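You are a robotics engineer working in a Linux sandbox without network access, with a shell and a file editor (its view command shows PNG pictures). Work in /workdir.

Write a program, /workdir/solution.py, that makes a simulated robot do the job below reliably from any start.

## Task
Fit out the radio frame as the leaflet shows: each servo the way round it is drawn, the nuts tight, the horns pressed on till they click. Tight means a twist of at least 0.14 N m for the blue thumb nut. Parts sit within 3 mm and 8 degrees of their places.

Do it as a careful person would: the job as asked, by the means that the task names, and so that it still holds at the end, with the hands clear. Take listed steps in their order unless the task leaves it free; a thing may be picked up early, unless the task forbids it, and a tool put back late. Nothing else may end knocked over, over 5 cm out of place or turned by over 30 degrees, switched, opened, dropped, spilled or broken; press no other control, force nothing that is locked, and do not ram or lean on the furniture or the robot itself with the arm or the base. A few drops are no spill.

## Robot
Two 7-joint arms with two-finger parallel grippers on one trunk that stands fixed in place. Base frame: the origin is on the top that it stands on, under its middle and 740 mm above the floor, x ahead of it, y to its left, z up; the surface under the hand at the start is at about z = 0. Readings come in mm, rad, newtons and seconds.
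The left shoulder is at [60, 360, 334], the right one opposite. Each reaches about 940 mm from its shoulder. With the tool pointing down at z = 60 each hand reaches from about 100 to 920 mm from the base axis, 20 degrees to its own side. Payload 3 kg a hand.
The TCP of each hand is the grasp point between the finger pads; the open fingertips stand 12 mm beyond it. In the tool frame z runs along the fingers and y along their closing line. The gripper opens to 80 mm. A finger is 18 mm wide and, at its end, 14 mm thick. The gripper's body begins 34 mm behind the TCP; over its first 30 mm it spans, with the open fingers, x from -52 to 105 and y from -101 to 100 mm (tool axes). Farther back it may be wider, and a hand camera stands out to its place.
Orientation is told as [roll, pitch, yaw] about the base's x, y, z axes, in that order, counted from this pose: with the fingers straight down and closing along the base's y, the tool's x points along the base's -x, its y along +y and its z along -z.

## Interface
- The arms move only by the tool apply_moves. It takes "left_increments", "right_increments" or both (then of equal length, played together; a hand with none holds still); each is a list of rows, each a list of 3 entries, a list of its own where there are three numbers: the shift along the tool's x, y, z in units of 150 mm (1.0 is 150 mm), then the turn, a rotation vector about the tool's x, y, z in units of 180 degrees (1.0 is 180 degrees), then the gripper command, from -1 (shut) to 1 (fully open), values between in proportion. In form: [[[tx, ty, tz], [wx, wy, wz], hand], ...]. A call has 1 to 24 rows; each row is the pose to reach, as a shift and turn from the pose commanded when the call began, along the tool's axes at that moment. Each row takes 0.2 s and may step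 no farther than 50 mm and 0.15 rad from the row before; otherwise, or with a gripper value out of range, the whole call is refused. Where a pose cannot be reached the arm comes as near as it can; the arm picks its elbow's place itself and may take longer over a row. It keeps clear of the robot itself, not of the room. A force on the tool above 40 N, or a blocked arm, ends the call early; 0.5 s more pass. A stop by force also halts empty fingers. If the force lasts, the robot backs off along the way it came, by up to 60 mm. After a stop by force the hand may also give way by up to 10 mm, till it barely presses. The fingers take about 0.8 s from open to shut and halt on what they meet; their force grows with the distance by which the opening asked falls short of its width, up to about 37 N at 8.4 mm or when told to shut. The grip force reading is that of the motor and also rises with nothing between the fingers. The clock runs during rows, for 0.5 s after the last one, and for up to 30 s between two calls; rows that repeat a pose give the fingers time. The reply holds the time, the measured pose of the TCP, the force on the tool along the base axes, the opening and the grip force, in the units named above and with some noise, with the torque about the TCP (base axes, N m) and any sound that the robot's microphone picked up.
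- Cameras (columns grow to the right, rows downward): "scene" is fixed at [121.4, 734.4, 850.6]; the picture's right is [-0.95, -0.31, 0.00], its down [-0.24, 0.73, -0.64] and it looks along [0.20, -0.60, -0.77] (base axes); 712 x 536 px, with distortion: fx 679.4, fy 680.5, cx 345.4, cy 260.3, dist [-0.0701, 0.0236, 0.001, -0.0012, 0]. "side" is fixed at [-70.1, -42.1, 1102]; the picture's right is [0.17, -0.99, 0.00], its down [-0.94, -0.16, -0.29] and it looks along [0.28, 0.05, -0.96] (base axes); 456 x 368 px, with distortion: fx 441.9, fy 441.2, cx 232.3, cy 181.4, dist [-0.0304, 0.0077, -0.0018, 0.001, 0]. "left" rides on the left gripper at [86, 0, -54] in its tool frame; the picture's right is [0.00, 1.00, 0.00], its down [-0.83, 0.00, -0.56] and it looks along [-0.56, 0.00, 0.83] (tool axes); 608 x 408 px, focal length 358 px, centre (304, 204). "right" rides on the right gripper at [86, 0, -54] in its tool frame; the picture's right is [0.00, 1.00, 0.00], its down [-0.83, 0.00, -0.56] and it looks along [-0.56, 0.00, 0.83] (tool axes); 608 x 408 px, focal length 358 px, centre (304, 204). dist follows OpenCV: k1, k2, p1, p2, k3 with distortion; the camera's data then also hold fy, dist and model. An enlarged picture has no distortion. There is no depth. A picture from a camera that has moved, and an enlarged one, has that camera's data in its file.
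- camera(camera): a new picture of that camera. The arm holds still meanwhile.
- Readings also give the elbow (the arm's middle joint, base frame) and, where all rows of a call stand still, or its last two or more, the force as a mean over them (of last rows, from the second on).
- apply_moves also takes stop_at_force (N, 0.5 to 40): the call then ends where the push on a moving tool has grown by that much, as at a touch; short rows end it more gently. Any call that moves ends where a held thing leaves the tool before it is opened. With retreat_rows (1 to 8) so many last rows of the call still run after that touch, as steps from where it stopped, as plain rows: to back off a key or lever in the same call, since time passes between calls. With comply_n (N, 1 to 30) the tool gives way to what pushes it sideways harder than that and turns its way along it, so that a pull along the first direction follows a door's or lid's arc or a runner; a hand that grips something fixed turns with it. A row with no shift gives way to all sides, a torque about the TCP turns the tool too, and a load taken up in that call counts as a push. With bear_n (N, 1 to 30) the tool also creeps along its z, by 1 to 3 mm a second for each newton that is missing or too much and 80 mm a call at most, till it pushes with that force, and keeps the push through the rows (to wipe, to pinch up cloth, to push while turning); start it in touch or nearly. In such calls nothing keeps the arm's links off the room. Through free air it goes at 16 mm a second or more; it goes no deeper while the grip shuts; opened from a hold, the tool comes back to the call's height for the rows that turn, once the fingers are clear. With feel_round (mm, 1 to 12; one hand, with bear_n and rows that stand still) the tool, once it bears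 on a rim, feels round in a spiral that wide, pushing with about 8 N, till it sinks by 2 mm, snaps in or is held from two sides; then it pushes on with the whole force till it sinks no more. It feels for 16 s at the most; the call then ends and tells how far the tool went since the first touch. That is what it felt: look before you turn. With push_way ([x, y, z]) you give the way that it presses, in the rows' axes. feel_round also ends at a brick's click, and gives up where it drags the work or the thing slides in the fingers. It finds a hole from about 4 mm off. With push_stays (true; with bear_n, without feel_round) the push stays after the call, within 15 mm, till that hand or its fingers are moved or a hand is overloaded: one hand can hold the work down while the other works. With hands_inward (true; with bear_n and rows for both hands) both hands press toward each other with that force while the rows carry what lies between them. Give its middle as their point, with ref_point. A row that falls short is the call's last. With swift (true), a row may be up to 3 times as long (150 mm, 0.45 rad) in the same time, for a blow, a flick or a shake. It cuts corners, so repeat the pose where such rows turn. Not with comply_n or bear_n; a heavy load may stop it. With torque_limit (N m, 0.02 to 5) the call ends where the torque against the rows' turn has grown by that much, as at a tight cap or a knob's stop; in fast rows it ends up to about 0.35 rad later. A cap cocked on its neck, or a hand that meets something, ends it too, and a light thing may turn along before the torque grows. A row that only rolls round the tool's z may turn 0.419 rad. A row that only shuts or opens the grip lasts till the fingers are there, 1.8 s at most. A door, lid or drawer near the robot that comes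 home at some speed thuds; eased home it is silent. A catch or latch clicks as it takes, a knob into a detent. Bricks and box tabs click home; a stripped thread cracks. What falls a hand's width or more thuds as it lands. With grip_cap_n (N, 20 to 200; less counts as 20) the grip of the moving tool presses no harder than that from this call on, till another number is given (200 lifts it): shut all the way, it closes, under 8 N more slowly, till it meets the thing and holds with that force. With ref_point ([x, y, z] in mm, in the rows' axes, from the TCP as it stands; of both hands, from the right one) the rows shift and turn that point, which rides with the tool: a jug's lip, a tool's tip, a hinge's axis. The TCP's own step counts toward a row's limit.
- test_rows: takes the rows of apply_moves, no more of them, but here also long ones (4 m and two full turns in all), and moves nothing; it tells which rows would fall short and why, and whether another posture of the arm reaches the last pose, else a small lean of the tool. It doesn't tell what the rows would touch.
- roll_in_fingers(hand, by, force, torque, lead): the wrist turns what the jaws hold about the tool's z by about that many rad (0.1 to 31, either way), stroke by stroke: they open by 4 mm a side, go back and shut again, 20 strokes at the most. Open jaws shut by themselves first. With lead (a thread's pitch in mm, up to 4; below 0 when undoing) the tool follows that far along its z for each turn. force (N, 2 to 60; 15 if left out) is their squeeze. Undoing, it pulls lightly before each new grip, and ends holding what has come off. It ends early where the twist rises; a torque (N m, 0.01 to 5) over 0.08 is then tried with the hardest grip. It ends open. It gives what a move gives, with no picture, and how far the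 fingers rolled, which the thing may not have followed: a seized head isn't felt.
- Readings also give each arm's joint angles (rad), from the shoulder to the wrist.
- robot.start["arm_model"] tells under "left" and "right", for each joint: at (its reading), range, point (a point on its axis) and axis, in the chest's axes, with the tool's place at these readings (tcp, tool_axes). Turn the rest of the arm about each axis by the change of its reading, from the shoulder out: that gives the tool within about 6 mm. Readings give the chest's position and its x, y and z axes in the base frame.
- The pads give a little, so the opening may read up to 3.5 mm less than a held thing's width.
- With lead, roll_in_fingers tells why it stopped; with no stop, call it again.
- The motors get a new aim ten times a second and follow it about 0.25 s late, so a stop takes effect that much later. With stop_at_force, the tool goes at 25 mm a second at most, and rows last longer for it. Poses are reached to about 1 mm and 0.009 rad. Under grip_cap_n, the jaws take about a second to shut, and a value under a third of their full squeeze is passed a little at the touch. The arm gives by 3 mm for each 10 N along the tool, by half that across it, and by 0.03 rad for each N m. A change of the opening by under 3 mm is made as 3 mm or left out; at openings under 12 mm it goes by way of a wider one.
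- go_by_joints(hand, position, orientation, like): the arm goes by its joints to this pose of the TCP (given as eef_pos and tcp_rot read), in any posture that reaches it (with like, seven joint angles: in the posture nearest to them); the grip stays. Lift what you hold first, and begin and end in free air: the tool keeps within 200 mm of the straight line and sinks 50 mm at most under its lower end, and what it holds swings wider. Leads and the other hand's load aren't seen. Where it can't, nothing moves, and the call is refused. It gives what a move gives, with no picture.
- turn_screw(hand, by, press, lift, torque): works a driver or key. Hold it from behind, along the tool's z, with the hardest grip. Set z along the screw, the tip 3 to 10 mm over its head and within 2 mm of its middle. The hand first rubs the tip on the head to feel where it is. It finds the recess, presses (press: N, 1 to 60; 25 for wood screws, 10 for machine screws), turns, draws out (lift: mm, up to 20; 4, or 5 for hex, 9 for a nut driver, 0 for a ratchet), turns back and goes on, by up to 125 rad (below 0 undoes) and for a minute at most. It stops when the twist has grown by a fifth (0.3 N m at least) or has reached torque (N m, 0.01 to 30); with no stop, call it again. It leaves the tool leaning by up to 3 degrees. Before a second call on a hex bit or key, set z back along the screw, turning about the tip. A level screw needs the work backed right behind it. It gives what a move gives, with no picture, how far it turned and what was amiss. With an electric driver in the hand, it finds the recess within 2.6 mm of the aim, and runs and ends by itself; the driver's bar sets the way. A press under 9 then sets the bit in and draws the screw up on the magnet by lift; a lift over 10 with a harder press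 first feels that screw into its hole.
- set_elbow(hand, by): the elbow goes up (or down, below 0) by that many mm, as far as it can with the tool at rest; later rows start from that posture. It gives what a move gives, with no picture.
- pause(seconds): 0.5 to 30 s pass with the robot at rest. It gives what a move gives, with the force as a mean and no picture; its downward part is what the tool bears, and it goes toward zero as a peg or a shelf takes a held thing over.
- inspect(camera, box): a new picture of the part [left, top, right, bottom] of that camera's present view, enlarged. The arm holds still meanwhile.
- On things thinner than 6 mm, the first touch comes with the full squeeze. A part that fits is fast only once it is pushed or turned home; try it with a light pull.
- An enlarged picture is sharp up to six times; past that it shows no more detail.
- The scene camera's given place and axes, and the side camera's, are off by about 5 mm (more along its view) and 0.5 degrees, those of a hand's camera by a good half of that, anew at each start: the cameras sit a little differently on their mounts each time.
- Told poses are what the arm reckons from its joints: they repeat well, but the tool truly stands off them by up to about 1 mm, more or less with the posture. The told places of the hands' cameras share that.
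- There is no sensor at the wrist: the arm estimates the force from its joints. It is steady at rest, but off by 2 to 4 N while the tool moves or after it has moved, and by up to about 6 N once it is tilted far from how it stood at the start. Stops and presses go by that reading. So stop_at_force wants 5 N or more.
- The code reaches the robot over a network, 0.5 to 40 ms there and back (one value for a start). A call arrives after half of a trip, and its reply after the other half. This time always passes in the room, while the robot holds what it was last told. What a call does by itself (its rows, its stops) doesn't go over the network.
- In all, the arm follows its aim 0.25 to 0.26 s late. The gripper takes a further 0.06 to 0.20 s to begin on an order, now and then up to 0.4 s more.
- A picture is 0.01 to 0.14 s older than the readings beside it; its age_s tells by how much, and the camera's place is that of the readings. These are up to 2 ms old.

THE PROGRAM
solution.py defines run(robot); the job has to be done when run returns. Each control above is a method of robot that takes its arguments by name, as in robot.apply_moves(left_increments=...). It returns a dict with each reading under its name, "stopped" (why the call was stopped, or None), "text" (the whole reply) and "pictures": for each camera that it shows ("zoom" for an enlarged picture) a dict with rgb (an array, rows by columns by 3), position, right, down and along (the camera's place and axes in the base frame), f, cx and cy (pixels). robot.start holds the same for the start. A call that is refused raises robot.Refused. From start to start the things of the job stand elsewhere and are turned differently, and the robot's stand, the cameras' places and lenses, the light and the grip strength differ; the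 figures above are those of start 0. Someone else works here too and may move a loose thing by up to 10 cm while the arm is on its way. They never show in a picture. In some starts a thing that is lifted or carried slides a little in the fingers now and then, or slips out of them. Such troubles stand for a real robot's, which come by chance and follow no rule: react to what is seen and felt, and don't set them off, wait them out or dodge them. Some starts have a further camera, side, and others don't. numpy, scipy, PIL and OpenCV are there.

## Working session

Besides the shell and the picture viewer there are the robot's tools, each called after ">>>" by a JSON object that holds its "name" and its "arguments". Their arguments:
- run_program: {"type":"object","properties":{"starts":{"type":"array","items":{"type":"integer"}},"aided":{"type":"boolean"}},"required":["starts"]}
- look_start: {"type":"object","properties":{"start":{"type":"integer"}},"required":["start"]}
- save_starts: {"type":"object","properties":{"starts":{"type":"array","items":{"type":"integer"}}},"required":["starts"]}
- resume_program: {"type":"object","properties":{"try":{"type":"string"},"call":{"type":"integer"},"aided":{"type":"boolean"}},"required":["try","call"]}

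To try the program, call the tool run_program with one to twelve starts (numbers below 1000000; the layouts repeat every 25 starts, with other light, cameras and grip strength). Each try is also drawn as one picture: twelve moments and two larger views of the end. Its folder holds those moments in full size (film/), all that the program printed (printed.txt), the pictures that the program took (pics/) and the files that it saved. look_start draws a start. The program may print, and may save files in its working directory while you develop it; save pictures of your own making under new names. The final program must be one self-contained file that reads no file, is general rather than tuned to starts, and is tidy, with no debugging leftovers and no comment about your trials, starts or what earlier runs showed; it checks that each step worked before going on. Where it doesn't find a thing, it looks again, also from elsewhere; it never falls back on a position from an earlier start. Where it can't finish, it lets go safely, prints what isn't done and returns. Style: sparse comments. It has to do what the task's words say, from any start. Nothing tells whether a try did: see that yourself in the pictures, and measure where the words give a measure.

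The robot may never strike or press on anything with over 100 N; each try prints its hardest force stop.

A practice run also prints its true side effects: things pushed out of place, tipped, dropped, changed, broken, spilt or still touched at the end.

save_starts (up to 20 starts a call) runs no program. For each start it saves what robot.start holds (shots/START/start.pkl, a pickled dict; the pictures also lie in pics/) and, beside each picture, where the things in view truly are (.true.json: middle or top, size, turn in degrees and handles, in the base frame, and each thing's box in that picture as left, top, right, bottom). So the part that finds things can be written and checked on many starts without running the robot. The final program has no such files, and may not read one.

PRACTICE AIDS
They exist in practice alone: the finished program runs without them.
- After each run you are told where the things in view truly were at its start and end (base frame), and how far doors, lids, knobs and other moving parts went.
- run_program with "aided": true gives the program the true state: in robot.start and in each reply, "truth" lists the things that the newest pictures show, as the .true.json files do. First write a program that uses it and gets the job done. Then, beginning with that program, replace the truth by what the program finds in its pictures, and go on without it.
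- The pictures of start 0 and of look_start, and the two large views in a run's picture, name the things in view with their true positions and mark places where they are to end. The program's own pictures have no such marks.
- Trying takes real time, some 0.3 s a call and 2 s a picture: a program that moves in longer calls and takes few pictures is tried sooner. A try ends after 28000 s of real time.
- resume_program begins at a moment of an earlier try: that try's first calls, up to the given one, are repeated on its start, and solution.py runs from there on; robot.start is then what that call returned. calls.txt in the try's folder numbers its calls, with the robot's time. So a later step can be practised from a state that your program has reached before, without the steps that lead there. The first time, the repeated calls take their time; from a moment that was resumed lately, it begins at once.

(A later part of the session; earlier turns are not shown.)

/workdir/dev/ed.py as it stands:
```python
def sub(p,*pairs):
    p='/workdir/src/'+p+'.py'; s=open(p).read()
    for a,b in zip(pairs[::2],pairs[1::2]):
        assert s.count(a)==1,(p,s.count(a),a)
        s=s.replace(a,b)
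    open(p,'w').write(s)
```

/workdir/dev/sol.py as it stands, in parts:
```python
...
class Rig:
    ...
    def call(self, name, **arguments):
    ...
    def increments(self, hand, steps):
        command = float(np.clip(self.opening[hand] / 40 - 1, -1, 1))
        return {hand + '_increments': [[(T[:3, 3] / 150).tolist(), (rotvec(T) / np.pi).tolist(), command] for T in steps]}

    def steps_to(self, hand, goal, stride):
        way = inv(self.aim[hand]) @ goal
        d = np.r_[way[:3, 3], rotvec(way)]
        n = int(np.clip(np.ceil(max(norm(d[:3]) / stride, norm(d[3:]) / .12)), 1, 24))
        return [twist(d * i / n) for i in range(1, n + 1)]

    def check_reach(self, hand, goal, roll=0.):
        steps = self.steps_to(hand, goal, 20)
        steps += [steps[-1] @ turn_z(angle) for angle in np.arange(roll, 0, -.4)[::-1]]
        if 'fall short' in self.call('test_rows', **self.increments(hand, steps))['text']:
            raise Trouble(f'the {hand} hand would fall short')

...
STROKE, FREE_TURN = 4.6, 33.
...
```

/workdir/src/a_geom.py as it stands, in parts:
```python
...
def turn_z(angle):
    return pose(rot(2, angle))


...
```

```bash
cd /workdir; cat src/e_rig.py
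```

```text
# ---------------------------------------------------------------- the robot

PARKED = np.array([0, -1.17, 0, 2.52, 0, 1.79, 0])
FOLDED = np.array([0, -1.1, 0, 2.82, 0, 1.42, 0])
READY = np.array([0, -.6, 0, 2.65, 0, 1.09, 0])
JOINT_WEIGHTS = np.array([1, 1.5, 1, 1, .5, .5, .3])
NO_LOAD = np.zeros((0, 4))


def shortest_path(nodes, clear):
    """Joins the first posture to the second by way of the others, testing only the steps that matter."""
    length = norm((nodes[:, None] - nodes) * JOINT_WEIGHTS) + .25
    length[1, 1] = 0
    queue, reached = [(0., 0., [0])], set()
    while queue:
        _, gone, path = heapq.heappop(queue)
        last = path[-1]
        if last in reached or (last and not clear(*nodes[path[-2:]])):
            continue
        if last == 1:
            return nodes[path]
        reached.add(last)
        for k in set(range(len(nodes))) - reached:
            heapq.heappush(queue, (gone + length[last, k] + length[k, 1], gone + length[last, k], path + [k]))
    return None


class Rig:
    """Both arms and their cameras, with planned moves that keep clear of given solids."""

    def __init__(self, robot):
        self.robot, self.now = robot, robot.start
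        chest = np.array(self.now['chest position'], float)
        self.arms = {hand: Arm(self.now['arm_model'][hand], chest) for hand in HANDS}
        self.lens = {hand: self.now['pictures'][hand] for hand in HANDS}
        self.camera = {hand: inv(self.tool(hand)) @ camera_pose(self.lens[hand]) for hand in HANDS}
        self.aim = {hand: self.tool(hand) for hand in HANDS}
        self.white = {hand: np.ones(3) for hand in HANDS}
        self.opening = {hand: 80. for hand in HANDS}
        self.load = {hand: NO_LOAD for hand in HANDS}
        self.trail = {hand: [] for hand in HANDS}
        self.parked, self.raised_from = {hand: FOLDED for hand in HANDS}, {}
        self.active, self.sounds, self.chance = 'left', '', np.random.default_rng(0)
        self.body = [post(0, 0, 54, (0, 42)), block((-115, 69), (-26, 26), (72, 116)),
                     block((-200, 0), (-30, 30), (0, 900))]
        for x, y, z in (arm.shoulder for arm in self.arms.values()):
            self.body += [post(x, y, 80, (0, 25)), post(x, y, 68, (0, z)),
                          block((x - 155, x + 10), (y - 95, y + 95), (0, 110))]

    def call(self, name, **arguments):
        try:
            reply = getattr(self.robot, name)(**arguments)
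        except self.robot.Refused as refusal:
            raise Trouble(f'{name} was refused: {refusal}') from None
        if 'left_eef_pos' in reply:
            self.now = reply
        self.sounds += f" {reply.get('heard') or ''}".rstrip()
        return reply

    def tool(self, hand):
        R = Rotation.from_euler('xyz', self.now[hand + '_tcp_rot']).as_matrix()
        return pose(R, self.now[hand + '_eef_pos']) @ DOWN

    def joints(self, hand):
        return np.array(self.now[hand + '_joint angles'], float)

    def gap(self, hand):
        return self.now[hand + '_finger_gap']

    def force(self, hand):
        return np.array(self.now[hand + '_ft_force'], float)

    # -- planning

    def hand_spheres(self, hand):
        return np.vstack([PALM, finger_spheres(self.gap(hand)), self.load[hand]])

    def arm_gaps(self, hand, q, solids, twin_at):
        """For each posture, the links' clearance from the solids, and from the berth that the robot gives itself."""
        own, twin = self.arms[hand].sphere_centres(q), self.arms[other(hand)].sphere_centres(twin_at)
        wide = RADII + BERTHS

        def between(first, others):
            return (norm(own[:, first:, None] - others[:, None]) - wide[first:, None] - wide[:others.shape[1]]).min((1, 2))

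        outer = clearance(own[:, 4:len(LINKS)], LINKS[4:, 5], solids + self.body) - 8
        return outer, np.min([between(11, own[:, :5]) - 5, between(4, twin),
                              clearance(own[:, 9:], wide[9:] + 20, self.body[3:]),
                              2 * clearance(own[:, 9:], wide[9:] + 34, self.body[4::3]),
                              clearance(own[:, 4:], RADII[4:] + 8, self.body[:3])], 0)

    def posture(self, hand, T, solids, near=None, pull=.12):
        """The least awkward clear posture for a pose, as (cost, joints), or None."""
        arm, best = self.arms[hand], (np.inf, None)
        q = arm.postures(T)
        strain = arm.strain(q)
        cost = strain + pull * norm(q - (self.joints(hand) if near is None else near))
        order = np.argsort(cost)
        order = order[strain[order] < 2.2]
        for some in (order[:1], order[1:25:2], order[25::3]):
            some = some[cost[some] < best[0] - .1]
            if len(some):
                outer, inner = self.arm_gaps(hand, q[some], solids, self.parked[other(hand)])
                total = np.where((outer > 10) & (inner > -20), cost[some] + 12 * ramp(inner, 35, -20) ** 2, np.inf)
                best = min(best, (total.min(), q[some[total.argmin()]]), key=lambda entry: entry[0])
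        return None if best[1] is None else best

    def whole_gap(self, hand, q, solids, twin_at):
        T, spheres = self.arms[hand].tool_poses(q), self.hand_spheres(hand)
        outer, inner = self.arm_gaps(hand, q, solids, twin_at)
        return np.minimum(clearance(spread(T, spheres), spheres[:, 3], solids + self.body), outer + 6), inner

    def choose_parking(self, solids):
        for hand, inward in zip(HANDS, (.2, .8)):
            lifts = [np.linspace(FOLDED, PARKED, 8) + turn * np.eye(7)[0] for turn in np.linspace(inward, -.5, 14)]
            self.parked[hand] = max(lifts, key=lambda q: min(self.whole_gap(hand, q, solids, PARKED)[0].min(), 12))[-1]

    def route(self, hand, goal, solids):
        """Postures that lead to the goal in straight, clear joint moves."""
        arm, start = self.arms[hand], self.joints(hand)

        def gaps(q):
            return np.transpose(self.whole_gap(hand, q, solids, self.joints(other(hand))))

        def clear(a, b):
            q = np.linspace(a, b, int(np.abs(a - b)[:6].max() / .03 + abs(a - b)[6] / .15) + 3)
            z = arm.tool_poses(q)[:, 2, 3]
            return z.min() > min(z[0], z[-1]) - 35 and np.all(gaps(q) > need)

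        need = np.minimum(14, gaps(np.array([start, goal])).min(0) - 3)
        vias = [start + share * (goal - start) + rise * np.array([0, -1, 0, -.3, 0, 1.3, 0])
                for share in (0, .25, .5, .75, 1) for rise in (.1, .25, .5)]
        vias += [np.r_[end[0], shape[1:6], end[6]] for end in (start, goal) for shape in (READY, FOLDED)]
        for q in np.linspace(start, goal, 7):
            T = arm.tool_poses(q)[0]
            T[2, 3] = max(T[2, 3], 200)
            vias += sorted(arm.postures(T, .1), key=lambda lifted: norm(lifted - q))[:1]
        vias += self.trail[hand][-10:]
        chance, ready = self.chance, np.r_[READY[:6], goal[6]]
        for extra, slack in ((0, 0), (40, 0), (100, 8), (100, 12)):
            need = need - (slack / 4, slack)
            vias += list(chance.dirichlet((1, 1, 1), extra) @ (start, goal, ready) + chance.normal(0, .3, (extra, 7)))
            nodes = np.clip(vias, arm.limits[:, 0] + .08, arm.limits[:, 1] - .08)
            nodes = nodes[arm.tool_poses(nodes)[:, 2, 3] < 450]
            path = shortest_path(np.vstack([start, goal, nodes[np.all(gaps(nodes) > need + 4, 1)]]), clear)
            if path is not None:
                return path
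        raise Trouble(f'no clear way for the {hand} arm')

    # -- moving

    def hop(self, hand, a, b):
        """Goes from one posture to the next; what the robot refuses is done in halves, and at last by rows."""
        T = self.arms[hand].tool_poses(b)[0]
        try:
            reply = self.call('go_by_joints', hand=hand, position=T[:3, 3].tolist(), like=b.tolist(),
                              orientation=Rotation.from_matrix((T @ DOWN)[:3, :3]).as_euler('xyz').tolist())
            self.aim[hand] = self.tool(hand) if reply['stopped'] else T
        except Trouble:
            if np.max(np.abs(b - a) * JOINT_WEIGHTS) > .3:
                self.hop(hand, a, (a + b) / 2)
                return self.hop(hand, (a + b) / 2, b)
            self.check_reach(hand, T)
            reply = self.line(hand, T)
        if reply['stopped']:
            raise Trouble(reply['stopped'])

    def follow(self, hand, goal, solids):
        if hand in self.raised_from:
            self.line(hand, self.raised_from.pop(hand), 40)
        path = self.route(hand, goal, solids)
        for first, last in zip(path, path[1:]):
            legs = np.linspace(first, last, int(np.abs(last - first)[:6].max() / 1.2) + 2)
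            for a, b in zip(legs, legs[1:]):
                self.hop(hand, a, b)
                self.trail[hand].append(a)

    def park(self, hand, solids):
        T = self.arms[hand].tool_poses(self.parked[hand])[0]
        if apart(T, self.tool(hand))[0] > 10:
            self.follow(hand, np.r_[self.parked[hand][0], FOLDED[1:]], solids)
            self.raised_from[hand] = self.aim[hand]
            self.line(hand, T, 40)

    def travel(self, hand, goal, solids):
        """Takes an arm to a posture, with the other one parked out of its way."""
        self.park(other(hand), solids)
        self.active = hand
        self.follow(hand, goal, solids)

    def increments(self, hand, steps):
        command = float(np.clip(self.opening[hand] / 40 - 1, -1, 1))
        return {hand + '_increments': [[(T[:3, 3] / 150).tolist(), (rotvec(T) / np.pi).tolist(), command] for T in steps]}

    def steps_to(self, hand, goal, stride):
        way = inv(self.aim[hand]) @ goal
        d = np.r_[way[:3, 3], rotvec(way)]
        n = int(np.clip(np.ceil(max(norm(d[:3]) / stride, norm(d[3:]) / .12)), 1, 24))
        return [twist(d * i / n) for i in range(1, n + 1)]

    def check_reach(self, hand, goal, roll=0.):
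        steps = self.steps_to(hand, goal, 20)
        steps += [steps[-1] @ turn_z(angle) for angle in np.arange(roll, 0, -.4)[::-1]]
        if 'fall short' in self.call('test_rows', **self.increments(hand, steps))['text']:
            raise Trouble(f'the {hand} hand would fall short')

    def rows(self, hand, steps, **options):
        """Plays poses given in the tool's present axes."""
        reply = self.call('apply_moves', **self.increments(hand, steps), **options)
        if reply['stopped'] and 'as far along' in reply['stopped']:
            way = steps[-1][:3, 3]
            share = carry(inv(self.aim[hand]), self.tool(hand)[:3, 3]) @ way / max(way @ way, 1e-6)
            self.aim[hand] = self.aim[hand] @ twist(share * np.r_[way, rotvec(steps[-1])])
        elif reply['stopped'] or 'bear_n' in options or 'comply_n' in options:
            self.aim[hand] = self.tool(hand)
        else:
            self.aim[hand] = self.aim[hand] @ steps[-1]
        return reply

    def line(self, hand, goal, stride=20., **options):
        return self.rows(hand, self.steps_to(hand, goal, stride), **options)

    def grip(self, hand, opening, **options):
        self.opening[hand] = opening
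        self.rows(hand, [np.eye(4)] * 2, **options)
        return self.gap(hand)

    # -- seeing

    def look(self, hand, centre=None, width=None):
        """A picture from a hand's camera, enlarged to so many mm round a point if one is given."""
        tool = self.tool(hand)
        if centre is None:
            picture = self.call('camera', camera=hand)['pictures'][hand]
        else:
            whole = View(self.lens[hand], tool, self.camera[hand])
            centre = np.array(centre, float)
            size = whole.size * np.clip(width * whole.f / whole.depth(centre) / whole.size[1], 1 / 6, 1)
            corner = np.clip(whole.project(centre) - size / 2, 0, whole.size - size)
            picture = self.call('inspect', camera=hand, box=np.r_[corner, corner + size].tolist())['pictures']['zoom']
        fingers = [solid.moved(tool) for solid in finger_solids(self.gap(hand))]
        return View(picture, tool, self.camera[hand], fingers, self.white[hand])
```

```bash
cd /workdir; cat src/h_job.py
```

```text
# ---------------------------------------------------------------- the job

STROKE, FREE_TURN = 4.6, 33.
TIGHT_TORQUE = .17


class Job:
    def __init__(self, robot):
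        self.rig = Rig(robot)
        self.bench = Bench(self.rig)
        self.carried = self.held = None

    def steps(self):
        """The leaflet's steps in order, as a kind of part and its seat on the frame."""
        sides = self.bench.shaft_sides
        return ([(SERVO, shift(0, y, -SERVO.entry) @ turn_z(np.pi * (sides[y] < 0))) for y in SLOTS]
                + [(BAR, shift(x, 0, 2.4) @ turn_z(np.pi / 2)) for x in (-27, 27)]
                + [(NUT, shift(x, y, NUT_LOOSE)) for x, y in STUDS]
                + [(HORN, shift(SHAFT_AT * sides[y], y, HORN_LOOSE)) for y in SLOTS]
                + [(RECEIVER, shift(y=RECEIVER_AT)), (BATTERY, shift(y=BATTERY_AT)), (WEIGHT, shift(y=WEIGHT_AT))])

    def run(self):
        left = [kind.name for kind, count in KIT.items() for _ in range(count)]
        try:
            self.draw_back()
            self.bench.take_stock()
            for kind, seat in self.steps():
                self.install(kind, seat)
                left.remove(kind.name)
            print('The radio frame is fitted out.')
        except Trouble as trouble:
            print(f'Not done: {", ".join(left)} ({trouble}).')
        try:
            self.free_hand()
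            for hand in HANDS:
                self.rig.park(hand, self.bench.bounds())
        except Trouble as trouble:
            print(f'The arms are not parked ({trouble}).')

    def draw_back(self):
        for hand in HANDS:
            x, _, z = self.rig.tool(hand)[:3, 3]
            self.rig.line(hand, shift(z=max(320 - z, 0)) @ self.rig.aim[hand], 40)
            self.rig.line(hand, shift(x=min(430 - x, 0)) @ self.rig.aim[hand], 40)

    def install(self, kind, seat):
        bench, part, failures = self.bench, None, []
        self.rig.sounds, bench.unlucky = '', []
        for _ in range(24):
            bench.whim = min(.4 * len(failures), 1.5)
            try:
                self.recover()
                if part not in bench.parts:
                    part = self.choose(kind, seat)
                bench.measure(part)
                if not self.sits(part, seat):
                    move = plan(bench, part, seat, 1)
                    move = move if move and move.cost < 8 else plan(bench, part, seat)
                    if move is None:
                        raise Trouble(f'no hand can bring the {kind.name} to its place')
                    self.pick(part, move)
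                    self.put(part, move, seat)
                    if not move.final:
                        continue
                if kind is NUT:
                    self.tighten(part, seat)
                elif kind is HORN:
                    self.press(part)
                part.seat = seat
                return
            except Trouble as trouble:
                failures.append(trouble)
                bench.unlucky += bench.visited
                if len(failures) == 12:
                    raise
        raise Trouble(f'the {kind.name} does not get to its place')

    def choose(self, kind, seat):
        """The part that is easiest to fit, unless one has fallen on the frame and is in the way there."""
        bench = self.bench
        bench.search([kind])
        parts = [part for part in bench.parts if part.kind is kind and part.seat is None]
        if not parts:
            raise Trouble(f'no {kind.name} is to be found')
        fallen = [part for part in parts if bench.on_frame(part.centre)]
        return min(fallen or parts, key=lambda part: getattr(plan(bench, part, seat, 1), 'cost', 99))

    def sits(self, part, seat):
        off = part.kind.offsets(part.T, self.bench.frame @ seat)
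        return norm(off[:, :2]).max() < 3.5 and -7 < off[:, 2].max() < 2.2

    # -- picking and placing

    def close_look(self, hand, kind, T):
        return self.rig.look(hand, kind.centre(T), min(2 * kind.radius + 24, 999 if kind is BAR else 100))

    def sight(self, hand, part, play=LEVEL):
        """The part's pose as it shows from where the hand is; it has to be about where it is thought to be."""
        kind, view = part.kind, self.close_look(hand, part.kind, part.T)
        screens = self.bench.screens(part.centre, part)
        if view.sees(carry(part.T, kind.skin[:, :3]), screens).mean() < .12:
            return part.T
        T = fit(kind.shape, part.T, [view], (3, 2, 1.2, .8, .5), play, screens=screens)
        if likeness(kind.shape, T, [view], screens) < .35 or kind.mismatch(T, part.T) > 3.5:
            raise Trouble(f'the {kind.name} has moved')
        return T

    def lower(self, hand, goal, stride=5., force=7):
        """Moves gently to a pose; returns by how much a touch made it stop short."""
        self.rig.line(hand, goal, stride, stop_at_force=force)
        return self.rig.tool(hand)[2, 3] - goal[2, 3]

    def check_grip(self, move, kind):
        if not -4 < self.rig.gap(move.hand) - move.width < 2:
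            raise Trouble(f'the {kind.name} is not in the fingers')

    def pick(self, part, move):
        rig, hand, kind = self.rig, move.hand, part.kind
        self.bench.go(hand, move.take_posture)
        T = self.sight(hand, part)
        tool, part.T = T @ inv(part.T) @ move.take_tool, T
        above = headroom(tool, min(kind.bottom(T), tool[2, 3] - 20)) @ tool
        rig.opening[hand] = min(move.width + SPARE, 80)
        rig.line(hand, above)
        rig.check_reach(hand, tool)
        if self.lower(hand, tool) > 2.5:
            raise Trouble(f'the fingers met something beside the {kind.name}')
        rig.grip(hand, 0)
        self.check_grip(move, kind)
        try:
            part.T = kind.twin(self.sight(hand, part, STILL), T)
        except Trouble:
            if len(self.bench.unlucky) < 3:
                raise
        self.carried, self.held = (part, move), inv(rig.tool(hand)) @ part.T
        skin = kind.skin[::len(kind.skin) // 40]
        rig.load[hand] = np.c_[carry(self.held, skin[:, :3]), skin[:, 3] + 2]
        stopped = rig.line(hand, above, 5, stop_at_force=14)['stopped']
        self.check_grip(move, kind)
        if stopped:
            raise Trouble(f'the {kind.name} does not come free')

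    def sight_load(self, part, hand):
        """Finds how the part sits in the fingers now; it may have slid down or turned between them."""
        kind, tool = part.kind, self.rig.tool(hand)
        before, pads = tool @ self.held, pose(upright(tool), carry(tool, 7 * Z))
        view = self.close_look(hand, kind, before)

        def from_start(slide, play, odds):
            T = fit(kind.shape, pads @ slide @ inv(pads) @ before, [view], (2.5, 1.5, 1, .7, .5), play, pads)
            return (odds - .15 * apart(T, before)[1]) * edge_share(kind.shape, T, view, doubt=40), T

        sliding, turning = (.3, 1, 3, .002, 2e-4, .01), (.3, 1, 3, .005, .1, .01)
        found = [from_start(shift(), play, odds) for play, odds in ((sliding, 1), (turning, .94), (STILL, 1.13))]
        if kind.mismatch(found[-1][1], before) > .8:
            found.pop()
        if max(edge_share(kind.shape, T, view) for _, T in found) < .7:
            found += [from_start(shift(x, 0, z) @ turn_y(angle), turning, .94 - .02 * abs(x))
                      for x in (0, -4, 4) for z in (0, -4, -8) for angle in np.linspace(-.72, .72, 9)]
        T = max(found, key=lambda entry: entry[0])[1]
        if edge_share(kind.shape, T, view) < .38:
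            raise Trouble(f'the {kind.name} sits awry in the fingers')
        self.held = kind.twin(inv(tool) @ T, self.held)
        return view

    def sight_seat(self, part, hand, seat):
        """Looks at the held part and at the frame; returns the pose in which the part will sit."""
        bench, close = self.bench, self.sight_load(part, hand)
        load = part.kind.shape.placed(self.rig.tool(hand) @ self.held)
        seen = bench.track_frame([self.rig.look(hand), close], load)
        mouths = carry(seat, [(x, 0, part.kind.entry) for x in (BAR_HOLES if part.kind is BAR else [0])])
        nearest = min(mouths, key=lambda point: norm(carry(bench.frame, point) - close.tool[:3, 3]))
        expected, mouth = carry(bench.frame, nearest), carry(seen, nearest)
        if part.kind is HORN:
            servo = min((p for p in bench.parts if p.kind is SERVO), key=lambda p: norm(p.centre - mouth))
            T = fit(SERVO.shape, seen @ servo.seat, [close], (1.2, .8, .5), STILL,
                    screens=load + bench.screens(servo.centre, servo))
            mouth = carry(T, SHAFT_AT * X + 43 * Z)
        return shift(*close.on_level(close.project(mouth), expected[2]) - expected) @ bench.frame @ seat

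    def put(self, part, move, seat):
        self.bench.go(move.hand, move.leave_posture)
        self.check_grip(move, part.kind)
        if move.final:
            home = self.insert(part, move, seat)
            self.let_go(part, move)
            part.T = part.kind.twin(home, part.T)
            part.T = self.sight(move.hand, part, (1, 1, .1, .02, .02, .02))
            if not self.sits(part, seat):
                raise Trouble(f'the {part.kind.name} does not sit in its place')
        else:
            self.set_down(part, move)

    def set_down(self, part, move):
        hand, goal = move.hand, move.leave_tool
        try:
            self.sight_load(part, hand)
            upright = part.kind.twin(move.target, goal @ self.held) @ inv(self.held)
            self.approach(part, move, upright, 12)
            goal = upright
        except Trouble:
            self.check_grip(move, part.kind)
        self.lower(hand, shift(z=-3) @ goal, 2, 6)
        self.let_go(part, move)

    def approach(self, part, move, goal, height):
        rig, hand = self.rig, move.hand
        if not np.isfinite(crowding(shift(z=1.5)[None] @ goal, move.width, self.bench.fixed(part), [], SPARE - 3, 0.)[0]):
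            raise Trouble(f'the {part.kind.name} has slid too far in the fingers')
        rig.line(hand, shift(z=max(rig.aim[hand][2, 3] - goal[2, 3], height)) @ goal)
        rig.check_reach(hand, goal)
        if self.lower(hand, shift(z=height) @ goal) > 2.5:
            raise Trouble(f'something is in the way of the {part.kind.name}')

    def insert(self, part, move, seat):
        rig, hand, kind = self.rig, move.hand, part.kind
        like, enough = move.leave_tool @ self.held, min(kind.entry / 2, 2.2)
        home = self.sight_seat(part, hand, seat)
        for spiral in (2.5, 3.5, 4.5):
            self.approach(part, move, kind.twin(home, like) @ inv(self.held), kind.entry + 9)
            home = self.sight_seat(part, hand, seat)
            goal = kind.twin(home, like) @ inv(self.held)
            self.lower(hand, shift(z=kind.entry + 2) @ goal, 1)
            if self.lower(hand, shift(z=-2) @ goal, 1.2, 6) - 2 > enough:
                rig.rows(hand, [np.eye(4)] * 2, bear_n=8, feel_round=spiral, push_way=(-goal[2, :3]).tolist())
                self.lower(hand, shift(z=goal[2, 3] - 2 - rig.aim[hand][2, 3]) @ rig.aim[hand], 1.2, 6)
            self.check_grip(move, kind)
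            if rig.tool(hand)[2, 3] - goal[2, 3] < enough:
                return home
        raise Trouble(f'the {kind.name} does not go in')

    def let_go(self, part, move):
        part.T = self.rig.tool(move.hand) @ self.held
        self.rig.grip(move.hand, min(move.width + SPARE - 1, 80))
        self.carried, self.rig.load[move.hand] = None, NO_LOAD
        self.rise(move.hand)

    def rise(self, hand):
        """Lifts an empty hand clear of everything and opens it."""
        rig = self.rig
        if rig.gap(hand) > rig.opening[hand] + 3:
            rig.grip(hand, min(rig.gap(hand) + SPARE, 80))
        if rig.aim[hand][2, 3] < CRUISE + 15:
            rig.line(hand, headroom(rig.aim[hand], rig.aim[hand][2, 3] - 35) @ rig.aim[hand], 12)
        if rig.opening[hand] < 80:
            rig.grip(hand, 80)

    def free_hand(self):
        """Gets the hand empty and clear after a failed step."""
        rig, hand = self.rig, self.rig.active
        if self.carried:
            part, move = self.carried
            if rig.grip(hand, 0) < 2:
                self.let_go(part, move)
                self.bench.forget(part)
            else:
                rig.line(hand, headroom(rig.aim[hand], part.kind.bottom(rig.aim[hand] @ self.held)) @ rig.aim[hand], 8)
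                self.put(part, way_out(self.bench, part, move), None)
        else:
            self.rise(hand)

    def recover(self):
        self.free_hand()
        if self.bench.frame_lost:
            self.bench.find_frame()

    # -- fastening

    def stand_over(self, part, height, opening, stroke=0.):
        """Brings a plumb hand above a round part, wound back for a stroke of the wrist; returns it with its pose."""
        bench = self.bench
        tools = np.array([shift(*part.T[:3, 3] + height * UP) @ turn_z(yaw * DEG) @ DOWN for yaw in range(0, 360, 30)])
        costs = crowding(tools, opening, bench.fixed(part), bench.loose(part), 0.)
        hand, q = bench.best_posture([(cost, hand, shift(z=40) @ tool)
                                      for cost, tool in zip(costs, tools) for hand in HANDS if cost < np.inf])
        arm = self.rig.arms[hand]
        if stroke:
            q = np.r_[q[:6], arm.limits[6].mean() - arm.sign[6] * stroke / 2]
        bench.go(hand, q)
        bench.visited = [(hand, shift(z=40) @ tool) for tool in tools]
        return hand, arm.tool_poses(q)[0]

    def sight_nut(self, hand, part, seat):
        """Finds how far down its stud a nut is."""
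        self.bench.track_frame([self.rig.look(hand)], part.solids())
        part.T = shift(*(self.bench.frame @ seat)[:2, 3], part.T[2, 3])
        part.T = self.sight(hand, part, (.1, .1, 2, 2e-4, 2e-4, 2e-4))

    def tighten(self, part, seat):
        """Spins a nut down with long strokes of the wrist, then pulls it up to its torque."""
        rig, grip_at, wide = self.rig, 16., 30.
        for _ in range(4):
            hand, above = self.stand_over(part, grip_at, wide, STROKE)
            self.sight_nut(hand, part, seat)
            tool = pose(above[:3, :3], part.T[:3, 3] + grip_at * UP)
            rig.opening[hand] = wide
            rig.check_reach(hand, tool, STROKE)
            if self.lower(hand, tool, 3) > 2:
                raise Trouble('the fingers met something beside the thumb nut')
            if part.T[2, 3] < FRAME_TOP + NUT_LOOSE - 1.5:
                part.turned = FREE_TURN
            while part.turned + STROKE < FREE_TURN:
                if not 16 < rig.grip(hand, 0) < 23:
                    raise Trouble('the thumb nut is not in the fingers')
                part.turned += STROKE
                self.roll(hand, STROKE, PITCH * STROKE / (2 * np.pi))
                rig.grip(hand, wide)
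                self.roll(hand, -STROKE)
            reply = rig.call('roll_in_fingers', hand=hand, by=14, lead=PITCH, torque=TIGHT_TORQUE)
            rig.aim[hand] = rig.tool(hand)
            tight = 'torque' in (reply['stopped'] or '')
            part.T = shift(*rig.tool(hand)[:3, 3] - grip_at * UP)
            self.rise(hand)
            self.sight_nut(hand, part, seat)
            if tight and self.sits(part, seat) and part.T[2, 3] < FRAME_TOP + NUT_TIGHT + 2.2:
                return
        raise Trouble('the thumb nut does not get tight')

    def roll(self, hand, angle, feed=0.):
        shares = np.linspace(0, 1, int(abs(angle) / .4) + 2)[1:]
        reply = self.rig.rows(hand, [shift(z=feed * share) @ turn_z(angle * share) for share in shares])
        if reply['stopped']:
            self.rig.grip(hand, self.rig.gap(hand) + SPARE)
            raise Trouble(reply['stopped'])

    def press(self, part):
        """Presses a horn home with the shut fingertips."""
        rig = self.rig
        hand, above = self.stand_over(part, HORN_HEIGHT + FINGERTIP, 0)
        tool = pose(above[:3, :3], part.T[:3, 3] + (HORN_HEIGHT + FINGERTIP) * UP)
        rig.grip(hand, 0)
        self.lower(hand, shift(z=4) @ tool)
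        for force in (20, 23, 27):
            if 'snap' not in rig.sounds:
                rig.line(hand, shift(z=3) @ tool)
                self.lower(hand, shift(z=-3 - force / 2) @ tool, .9, force)
        self.rise(hand)
        if 'snap' not in rig.sounds:
            raise Trouble('the servo horn did not click')


def run(robot):
    Job(robot).run()
```

```bash
cd /workdir/dev; python - <<'E'
from ed import sub
sub('e_rig', """    def check_reach(self, hand, goal, roll=0.):
        steps = self.steps_to(hand, goal, 20)
        steps += [steps[-1] @ turn_z(angle) for angle in np.arange(roll, 0, -.4)[::-1]]
        if 'fall short' in self.call('test_rows', **self.increments(hand, steps))['text']:""",
"""    def check_reach(self, hand, goal):
        if 'fall short' in self.call('test_rows', **self.increments(hand, self.steps_to(hand, goal, 20)))['text']:""")
sub('h_job', "rig.check_reach(hand, tool, STROKE)", "rig.check_reach(hand, tool)")
E
cd ..; cat src/a_geom.py src/b_arm.py src/g_plan.py
```

```text
"""Fits out the radio frame: servos, clamp bars, thumb nuts, horns, receiver, battery, weight.

Lengths are in mm, angles in rad, and poses are 4x4 matrices in the robot's base frame.
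"""
import heapq
import itertools
from contextlib import suppress

import cv2
import numpy as np
from scipy.spatial.transform import Rotation

DEG = np.pi / 180
HANDS = ('left', 'right')
X, Y, Z = np.eye(3)
UP = Z


class Trouble(Exception):
    """A step did not work out."""


# ---------------------------------------------------------------- geometry

def rot(axis, angle):
    angle = np.asarray(angle, float)
    i, j = (axis + 1) % 3, (axis + 2) % 3
    R = np.zeros(angle.shape + (3, 3))
    R[..., axis, axis] = 1
    R[..., i, i] = R[..., j, j] = np.cos(angle)
    R[..., j, i] = np.sin(angle)
    R[..., i, j] = -R[..., j, i]
    return R


def pose(R=np.eye(3), p=(0, 0, 0)):
    T = np.eye(4)
    T[:3, :3], T[:3, 3] = R, p
    return T


def shift(x=0., y=0., z=0.):
    return pose(p=(x, y, z))


def turn_x(angle):
    return pose(rot(0, angle))


def turn_y(angle):
    return pose(rot(1, angle))


def turn_z(angle):
    return pose(rot(2, angle))


def inv(T):
    return pose(T[:3, :3].T, -T[:3, :3].T @ T[:3, 3])


def carry(T, points):
    return np.asarray(points, float) @ T[:3, :3].T + T[:3, 3]


def spread(poses, points):
    """The points as each of the poses carries them."""
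    return points[:, :3] @ poses[:, :3, :3].transpose(0, 2, 1) + poses[:, None, :3, 3]


def norm(v):
    return np.sqrt(np.einsum('...i,...i', v, v))


def unit(v):
    return v / np.maximum(norm(v), 1e-9)[..., None]


def rotvec(R):
    return Rotation.from_matrix(R[:3, :3]).as_rotvec()


def twist(d):
    return pose(Rotation.from_rotvec(d[3:]).as_matrix(), d[:3])


def apart(A, B):
    """Distance and angle between two poses."""
    return norm(A[:3, 3] - B[:3, 3]), norm(rotvec(inv(A) @ B))


def heading(T):
    return np.arctan2(T[1, 0], T[0, 0])


def lean(T):
    return np.arccos(np.clip(T[2, 2], -1, 1))


def wrap(angle):
    return (angle + np.pi) % (2 * np.pi) - np.pi


def swing(a, b):
    """The least rotation that takes direction a to direction b."""
    axis = np.cross(a, b)
    return Rotation.from_rotvec(unit(axis) * np.arctan2(norm(axis), a @ b)).as_matrix()


def other(hand):
    return 'right' if hand == 'left' else 'left'


DOWN = pose(np.diag([-1., 1., -1.]))


class Solid:
    """A box, or a cylinder about its z axis."""

    def __init__(self, T, half, round_=False):
        self.T, self.half, self.round = T, np.array(half, float), round_

    def moved(self, T):
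        return Solid(T @ self.T, self.half, self.round)

    def local(self, points):
        return (points - self.T[:3, 3]) @ self.T[:3, :3]

    def distance(self, points):
        x, y, z = (np.abs(points @ axis - self.T[:3, 3] @ axis) for axis in self.T[:3, :3].T)
        if self.round:
            x, y = np.sqrt(x * x + y * y), 0.
        x, y, z = x - self.half[0], y - self.half[1], z - self.half[2]
        outside = np.sqrt(np.maximum(x, 0) ** 2 + np.maximum(y, 0) ** 2 + np.maximum(z, 0) ** 2)
        return outside + np.minimum(np.maximum(np.maximum(x, y), z), 0)

    def hides(self, points, eye, grow=0.):
        """Which points this solid screens from the eye."""
        p = self.local(points)
        d = self.local(eye) - p
        d[np.abs(d) < 1e-9] = 1e-9
        half = np.maximum(self.half + grow, .05)
        a, b = (-half - p) / d, (half - p) / d
        near, far = np.minimum(a, b).max(1), np.maximum(a, b).min(1)
        if self.round:
            dd = np.sum(d[:, :2] ** 2, 1)
            mid = -np.sum(p[:, :2] * d[:, :2], 1) / dd
            span = np.sqrt(np.maximum(mid ** 2 - (np.sum(p[:, :2] ** 2, 1) - half[0] ** 2) / dd, 0))
            near, far = np.maximum(near, mid - span), np.minimum(far, mid + span)
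        return (np.maximum(near, 0) < np.minimum(far, 1))


def block(x, y, z):
    ends = np.array([x, y, z], float)
    return Solid(pose(p=ends.mean(1)), np.abs(ends[:, 1] - ends[:, 0]) / 2)


def post(x, y, radius, z):
    return Solid(shift(x, y, np.mean(z)), (radius, radius, abs(z[1] - z[0]) / 2), True)


def clearance(centres, radii, solids, far=60.):
    """Least gap between each set of spheres (..., n, 3) and the solids, up to what counts as far."""
    gap = np.full(centres.shape[:-2], far)
    flat = centres.reshape(-1, 3)
    low, high = np.transpose([(column.min(), column.max()) for column in flat.T]) + np.outer((-1, 1), radii.max() + far)
    for solid in solids:
        reach = np.abs(solid.T[:3, :3]) @ solid.half
        if np.all(solid.T[:3, 3] + reach > low) and np.all(solid.T[:3, 3] - reach < high):
            gap = np.minimum(gap, (solid.distance(flat).reshape(centres.shape[:-1]) - radii).min(-1))
    return gap


# ---------------------------------------------------------------- arm kinematics

FINGERTIP = 12.
CAMERA_SLANT = 34
BACKWARD_LEAN = 1.22
PALM = np.array([(0, y, -57, 23) for y in np.linspace(-82, 82, 9)]
                + [(0, y, -85, 33) for y in np.linspace(-70, 70, 5)]
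                + [(-40, y, -56, 16) for y in (-18, 0, 18)] + [(-30, 0, -80, 26)]
                + [(x, y, z, 12) for x, z in ((94, -58), (85, -64)) for y in (-6, 6)]
                + [(78, 0, -88, 22), (45, 0, -125, 40)], float)
# Spheres round the links: the link, its joint (shoulder, elbow, wrist), offset, radius,
# and the further berth that the robot keeps there from its own parts.
LINKS = np.array([(0, 0, 0, -70, 0, 62, 16), (1, 0, 0, 70, 0, 62, 31), (1, 0, 0, 35, 70, 62, 0),
                  (1, 0, 0, 0, 140, 62, 0), (1, 0, 0, 0, 220, 62, 0), (2, 1, -40, -30, -40, 60, 0),
                  (2, 1, 0, -58, 0, 57, 0), (3, 1, 0, 58, 0, 57, 22), (3, 1, -60, 20, 60, 60, 15),
                  (4, 2, 0, 0, -240, 60, 19), (4, 2, 0, 35, -175, 55, 0), (4, 2, 0, 70, -115, 42, 0),
                  (4, 2, 0, 80, -55, 42, 9), (4, 2, 0, 78, 0, 54, 11), (4, 2, 0, 10, 0, 56, 54),
                  (5, 2, -86, 0, -35, 48, 0), (5, 2, -86, 0, 15, 48, 0), (5, 2, -88, 0, 72, 47, 3)], float)
RADII, BERTHS = np.r_[LINKS[:, 5], PALM[:, 3]], np.r_[LINKS[:, 6], np.full(len(PALM), 8)]


def finger_spheres(opening, stroke=0.):
    """Spheres that fill the fingers while they open by the stroke from the given opening."""
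    out = min(stroke, 80 - opening) / 2
    tips = [(x, y, z, r) for z, r in ((11, 1), (4, 2), (-3, 2))
            for x in (r - 9, 0, 9 - r) for y in np.linspace(r, 14 + out - r, 4)]
    shanks = [(x, y + out, z, 6) for x in (-4.5, 4.5) for y, z in ((13, -9), (17, -16), (21, -23), (21, -31))]
    one = np.array(tips + shanks, float) + (0, opening / 2, 0, 0)
    return np.vstack([one, one * (1, -1, 1, 1)])


def finger_solids(opening):
    inner = opening / 2
    return [block((-x, x), (side * (inner + y0), side * (inner + y1)), z) for side in (-1, 1)
            for x, y0, y1, z in ((9.5, -.5, 17, (-7, FINGERTIP)), (11, 7, 27, (-37, -5)))]


class Arm:
    """Forward and inverse kinematics, taken from the robot's own arm model."""

    def __init__(self, model, chest):
        axes, points = np.array(model['axis'], float), np.array(model['point'], float)
        tool = pose(np.array(model['tool_axes'], float).T, model['tcp'])
        for i, angle in enumerate(model['at']):
            R = Rotation.from_rotvec(-angle * unit(axes[i])).as_matrix()
            undo = pose(R, points[i] - R @ points[i])
            axes[i + 1:], points[i + 1:] = axes[i + 1:] @ R.T, carry(undo, points[i + 1:])
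            tool = undo @ tool
        self.sign = np.sign([axes[i, 2 - i % 2] for i in range(7)])
        self.limits = np.array(model['range'], float)
        self.limits[1, 0] = max(self.limits[1, 0], -BACKWARD_LEAN)
        self.shoulder = points[0] + chest
        self.upper = (points[3] - points[0]) * (1, 0, 1)
        self.fore = (points[4] - points[3]) * (1, 0, 1)
        self.tip = (tool[:3, 3] - points[4]) * (1, 0, 1)
        self.tool = Rotation.from_matrix(tool[:3, :3]).as_matrix()

    def frames(self, q):
        angles, R = np.atleast_2d(q) * self.sign, [np.eye(3)]
        for i in range(7):
            R.append(R[-1] @ rot(2 - i % 2, angles[:, i]))
        R = np.stack(R[1:], 1)
        elbow = self.shoulder + R[:, 2] @ self.upper
        wrist = elbow + R[:, 3] @ self.fore
        return R, np.stack([np.broadcast_to(self.shoulder, elbow.shape), elbow, wrist], 1)

    def tool_poses(self, q):
        R, joints = self.frames(q)
        T = np.tile(np.eye(4), (len(R), 1, 1))
        T[:, :3, :3], T[:, :3, 3] = R[:, 6] @ self.tool, joints[:, 2] + R[:, 5] @ self.tip
        return T

    def sphere_centres(self, q):
        R, joints = self.frames(q)
        link, joint = LINKS[:, :2].astype(int).T
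        links = joints[:, joint] + np.einsum('nkij,kj->nki', R[:, link], LINKS[:, 2:5])
        return np.concatenate([links, spread(self.tool_poses(q), PALM)], 1)

    def postures(self, T, step=.04):
        """All postures that reach the pose, sampled along the last joint."""
        t7 = np.arange(*self.limits[6], step) * self.sign[6]
        R6 = T[:3, :3] @ self.tool.T @ rot(2, -t7)
        d = T[:3, 3] - R6 @ self.tip - self.shoulder
        a, b = norm(self.upper), norm(self.fore)
        found = []
        with np.errstate(invalid='ignore'):
            t4 = (np.arccos((np.sum(d * d, 1) - a * a - b * b) / (2 * a * b))
                  + np.arctan2(*self.upper[::2]) - np.arctan2(*self.fore[::2]))
            u = rot(1, -t4) @ self.upper + self.fore
            v = np.einsum('nij,ni->nj', R6, d)
            for bend in (1, -1):
                t6 = wrap(bend * np.arccos(u[:, 2] / norm(v[:, ::2])) - np.arctan2(v[:, 0], v[:, 2]))
                w = np.einsum('nij,nj->ni', rot(1, t6), v)
                t5 = wrap(np.arctan2(0, u[:, 0]) - np.arctan2(w[:, 1], w[:, 0]))
                R3 = R6 @ rot(1, -t6) @ rot(2, -t5) @ rot(1, -t4)
                for s in (1, -1):
                    found.append(np.stack([np.arctan2(s * R3[:, 1, 2], s * R3[:, 0, 2]),
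                                           s * np.arccos(R3[:, 2, 2]),
                                           np.arctan2(s * R3[:, 2, 1], -s * R3[:, 2, 0]),
                                           t4, t5, t6, t7], 1))
            q = np.vstack(found) * self.sign
            return q[self.room(q).min(1) > .03]

    def room(self, q):
        return np.minimum(q - self.limits[:, 0], self.limits[:, 1] - q)

    def strain(self, q):
        """How awkward postures are: near a joint's end, a straight wrist, a swung elbow."""
        tight = np.maximum(1 - self.room(q) / (.4, .3, .4, .12, .4, .3, .4), 0)
        straight = np.maximum(1 - q[:, 5] / .45, 0)
        return (3 * np.sum(tight ** 2, 1) + np.minimum(straight, 1.3) ** 2
                + .08 * (q[:, 0] ** 2 + q[:, 2] ** 2 + q[:, 4] ** 2) + 3 * np.maximum(np.abs(q[:, 2]) - 1, 0) ** 2)


# ---------------------------------------------------------------- planning how to move a part

SPARE = 9.
CRUISE = 90.
MOVE_COST = 3.


def upright(tool):
    """Axes with y along the tool's closing line and z as nearly upward as can be."""
    z = unit(UP - tool[2, 1] * tool[:3, 1])
    return np.column_stack([np.cross(tool[:3, 1], z), tool[:3, 1], z])


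def headroom(tool, low):
    """The shift that lifts a tool, square to its closing line, from a low point to above the clutter."""
    way = upright(tool)[:, 2]
    return shift(*way * max(32., CRUISE - low) / way[2])


def crowding(tools, width, fixed, loose, stroke=SPARE, berth=3.):
    """The cost of coming down to each tool pose past the solids; infinite where the hand would touch."""
    spheres = np.vstack([PALM + (0, 0, 0, berth), finger_spheres(width, stroke)])
    centres, cost = spread(tools, spheres), np.zeros(len(tools))
    for rise in (0, 14, 32, 55):
        alive = np.flatnonzero(np.isfinite(cost))
        if len(alive):
            lifted = centres[alive] + rise * UP
            tight, wide = clearance(lifted, spheres[:, 3], fixed, 4.), clearance(lifted, spheres[:, 3], loose, 14.)
            cost[alive] = np.maximum(cost[alive], np.where(
                (tight > .6) & (wide > 2.5), .4 * ramp(tight, 4, 0) + ramp(wide, 14, 2), np.inf))
    return cost


def grasp_costs(kind, T, fixed, loose, fine=False, among=True):
    """What each grasp of a part costs in a pose, by the hand's tilt and the room that it has."""
    nod, roll, plumb = np.moveaxis(T[2, :3] @ kind.grasps[..., :3, :3], -1, 0)
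    tilt = np.arccos(np.clip(-plumb, -1, 1))
    usable = among & (tilt < 77 * DEG) & (nod > (-.3 if fine else -.72)) & (np.abs(roll) < (.1 if fine else .52))
    costs = np.where(usable, kind.costs / 2 + (tilt / (45 * DEG)) ** 2 * (3 if fine else .8) + fine * tilt, np.inf)
    for width in np.unique(kind.widths):
        chosen = usable & (kind.widths == width)
        costs[chosen] += crowding(T @ kind.grasps[chosen], width, fixed, loose)
    return costs


class Stop:
    """A pose at which a part may be taken or left; until it is screened, its costs leave out what stands round it."""

    def __init__(self, bench, part, T, costs=0., extra=0., fine=False):
        self.bench, self.part, self.kind, self.T, self.fine = bench, part, part.kind, T, fine
        self.costs, self.extra, self.screened = costs + extra, extra, False

    def screen(self):
        self.costs = self.extra + grasp_costs(self.kind, self.T, self.bench.fixed(self.part), self.bench.loose(self.part),
                                              self.fine, np.isfinite(self.costs))
        self.screened = True
        return self

    def reach(self, hand, grasp):
        """The easiest way for a hand to make this grasp here, as (cost, tool pose, posture above it)."""
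        rig, best = self.bench.rig, (np.inf, None, None)
        for turn in np.argsort(self.costs[:, grasp]):
            if self.costs[turn, grasp] >= best[0]:
                break
            tool = self.T @ self.kind.grasps[turn, grasp]
            down = rig.posture(hand, tool, self.bench.bounds(stooping=True), READY, .05)
            low = min(self.kind.bottom(self.T), tool[2, 3] - 20)
            lifted = headroom(tool, low) @ tool
            above = down and rig.posture(hand, lifted, self.bench.bounds(), down[1], 1.5)
            if above and np.abs(above[1] - down[1]).max() < .55:
                cost = self.costs[turn, grasp] + max(down[0], above[0] - 1) + self.bench.misgivings(hand, lifted)
                best = min(best, (cost, tool, above[1]), key=lambda entry: entry[0])
        return best


def staging_stops(bench, part):
    """Poses on free ground in which a part may be put down to be taken anew."""
    kind, solids = part.kind, bench.fixed(part)[1:] + bench.loose(part)
    solids = [solid for solid in solids if solid.T[2, 3] + solid.half[2] > MAT_TOP + 1]
    a, b = MAT.half[:2] - kind.radius - 8
    grid = np.array([(x, y, 0) for x in (-a, -a / 3, a / 3, a) for y in (-b, -250, -140, 0, 140, 250, b)])
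    spots, steps = carry(bench.mat, grid), np.zeros(len(grid))
    room = clearance(spots[:, None] + 12 * UP, np.array([kind.radius]), solids)
    reach = np.array([norm((spots - arm.shoulder)[:, :2]) for arm in bench.rig.arms.values()])
    extras = .3 * ramp(room, 60, 10) + np.abs(reach - 520).min(0) / 1000
    ups = [(up, .4 * (up[2] < 1)) for up in kind.distinct(kind.ups)]
    sides, uprightness = [up for up, _ in ups if up[2] == 0], kind.uprightness(part.T)
    # Let go at a slight lean, a part sinks onto its foot or its side by itself.
    if uprightness < .7:
        ups += [(unit(Z + (.27 if kind is SERVO else .57) * side), 1.5) for side in sides]
    # Past the mat's edge, the hand has the room to lean as far as turning a part over takes.
    if uprightness < -.7:
        steps[np.any(np.abs(grid[:, :2]) == (a, b), 1)] = MAT_TOP
        leans = {.087: 1., .17: 3.} if kind is HORN else {.26: 1.5}
        ups += [(unit(side - short * Z), cost) for side in sides for short, cost in leans.items()]
    stops = []
    for up, cost in ups:
        poses = [kind.tidy(shift(z=-kind.bottom(T)) @ T) for T in kind.attitudes(np.zeros(3), [up], 8)]
        for step in np.unique(steps):
            costs, chosen = grasp_costs(kind, shift(z=step) @ poses[0], [TABLE], []), (room > 12) & (steps == step)
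            stops += [Stop(bench, part, shift(*spot) @ T, np.float32(costs), extra + cost)
                      for spot, extra in zip(spots[chosen], extras[chosen]) for T in poses]
    return stops


def cheapest_chain(costs, most):
    """The cheapest moves (from, to, column) that lead from row 0 of the costs to row 1."""
    arrival, trail, best = np.r_[0, np.full(len(costs) - 1, np.inf)].astype(np.float32), [], (np.inf, 0)
    while len(trail) < most and arrival.min() + MOVE_COST + costs[1].min() < best[0]:
        taken = arrival[:, None] + costs
        left = taken.min(0) + costs
        trail.append((taken, left))
        arrival = left.min(1) + MOVE_COST
        best = min(best, (arrival[1], len(trail)))
        arrival[:2] = np.inf
    chain, end = [], 1
    for taken, left in trail[:best[1]][::-1]:
        column = left[end].argmin()
        chain.insert(0, (taken[:, column].argmin(), end, column))
        end = chain[0][0]
    return best[0], chain


class Move:
    """One pick and place: the hand, its grasp, and tool pose and posture at both ends."""

    def __init__(self, cost, hand, grasp, take, leave, stop):
        self.cost, self.hand, self.grasp, self.target, self.final = cost, hand, grasp, stop.T, stop.fine
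        self.width = stop.kind.widths[grasp]
        (self.take_tool, self.take_posture), (self.leave_tool, self.leave_posture) = take, leave


def plan(bench, part, seat, most=5):
    """The first move of the cheapest way from a part's pose to its seat, or None.

    Costs start as guesses; only those on the chain that is cheapest so far are worked out.
    """
    def guess(stop):
        return np.tile(stop.costs.min(0), 2) + .5 + bench.whim / 2

    stops = [Stop(bench, part, part.T).screen(), Stop(bench, part, bench.frame @ seat, fine=True).screen()]
    stops += staging_stops(bench, part) if most > 1 else []
    count, known = len(part.kind.widths), {}
    costs = np.float32([guess(stop) for stop in stops])
    guessed, ceiling = np.ones(costs.shape, bool), costs + 3.5
    turned = part.kind.grasps[0, :, :3, :3].reshape(count, 9)
    for _ in range(3000):
        total, chain = cheapest_chain(costs, most)
        if not chain:
            return None
        doubtful = [(row, column) for *rows, column in chain for row in rows if guessed[row, column]]
        if not doubtful:
            start, end, column = chain[0]
            return Move(total, HANDS[column // count], column % count, known[start, column], known[end, column], stops[end])
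        unscreened = {row for row, _ in doubtful if not stops[row].screened}
        for row in unscreened:
            costs[row] = guess(stops[row].screen())
            ceiling[row] = costs[row] + 3.5
        for row, column in [] if unscreened else doubtful:
            side, grasp = divmod(column, count)
            cost, *known[row, column] = stops[row].reach(HANDS[side], grasp)
            alike = np.flatnonzero(turned @ turned[grasp] > 2.9) + side * count
            alike = alike[guessed[row, alike]]
            costs[row, alike] = np.minimum(costs[row, alike] + np.clip(cost - costs[row, column], 0, 2), ceiling[row, alike])
            costs[row, column], guessed[row, column] = cost, False
        costs[[not stop.screened for stop in stops]] += .01
    return None


def way_out(bench, part, move):
    """A move that puts a held part down on free ground nearby instead."""
    def way(stop):
        return apart(stop.T, bench.rig.tool(move.hand))[0] / 70

    def guess(stop):
        return stop.costs[:, move.grasp].min() + way(stop) + .4

    best = (np.inf, None)
    for stop in sorted(staging_stops(bench, part), key=guess):
        if guess(stop) < best[0]:
            cost, *leave = stop.screen().reach(move.hand, move.grasp)
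            if cost + way(stop) < best[0]:
                best = (cost + way(stop), Move(cost, move.hand, move.grasp, leave, leave, stop))
    take = (move.take_tool, move.take_posture)
    return best[1] or Move(0, move.hand, move.grasp, take, take, Stop(bench, part, part.T))
```

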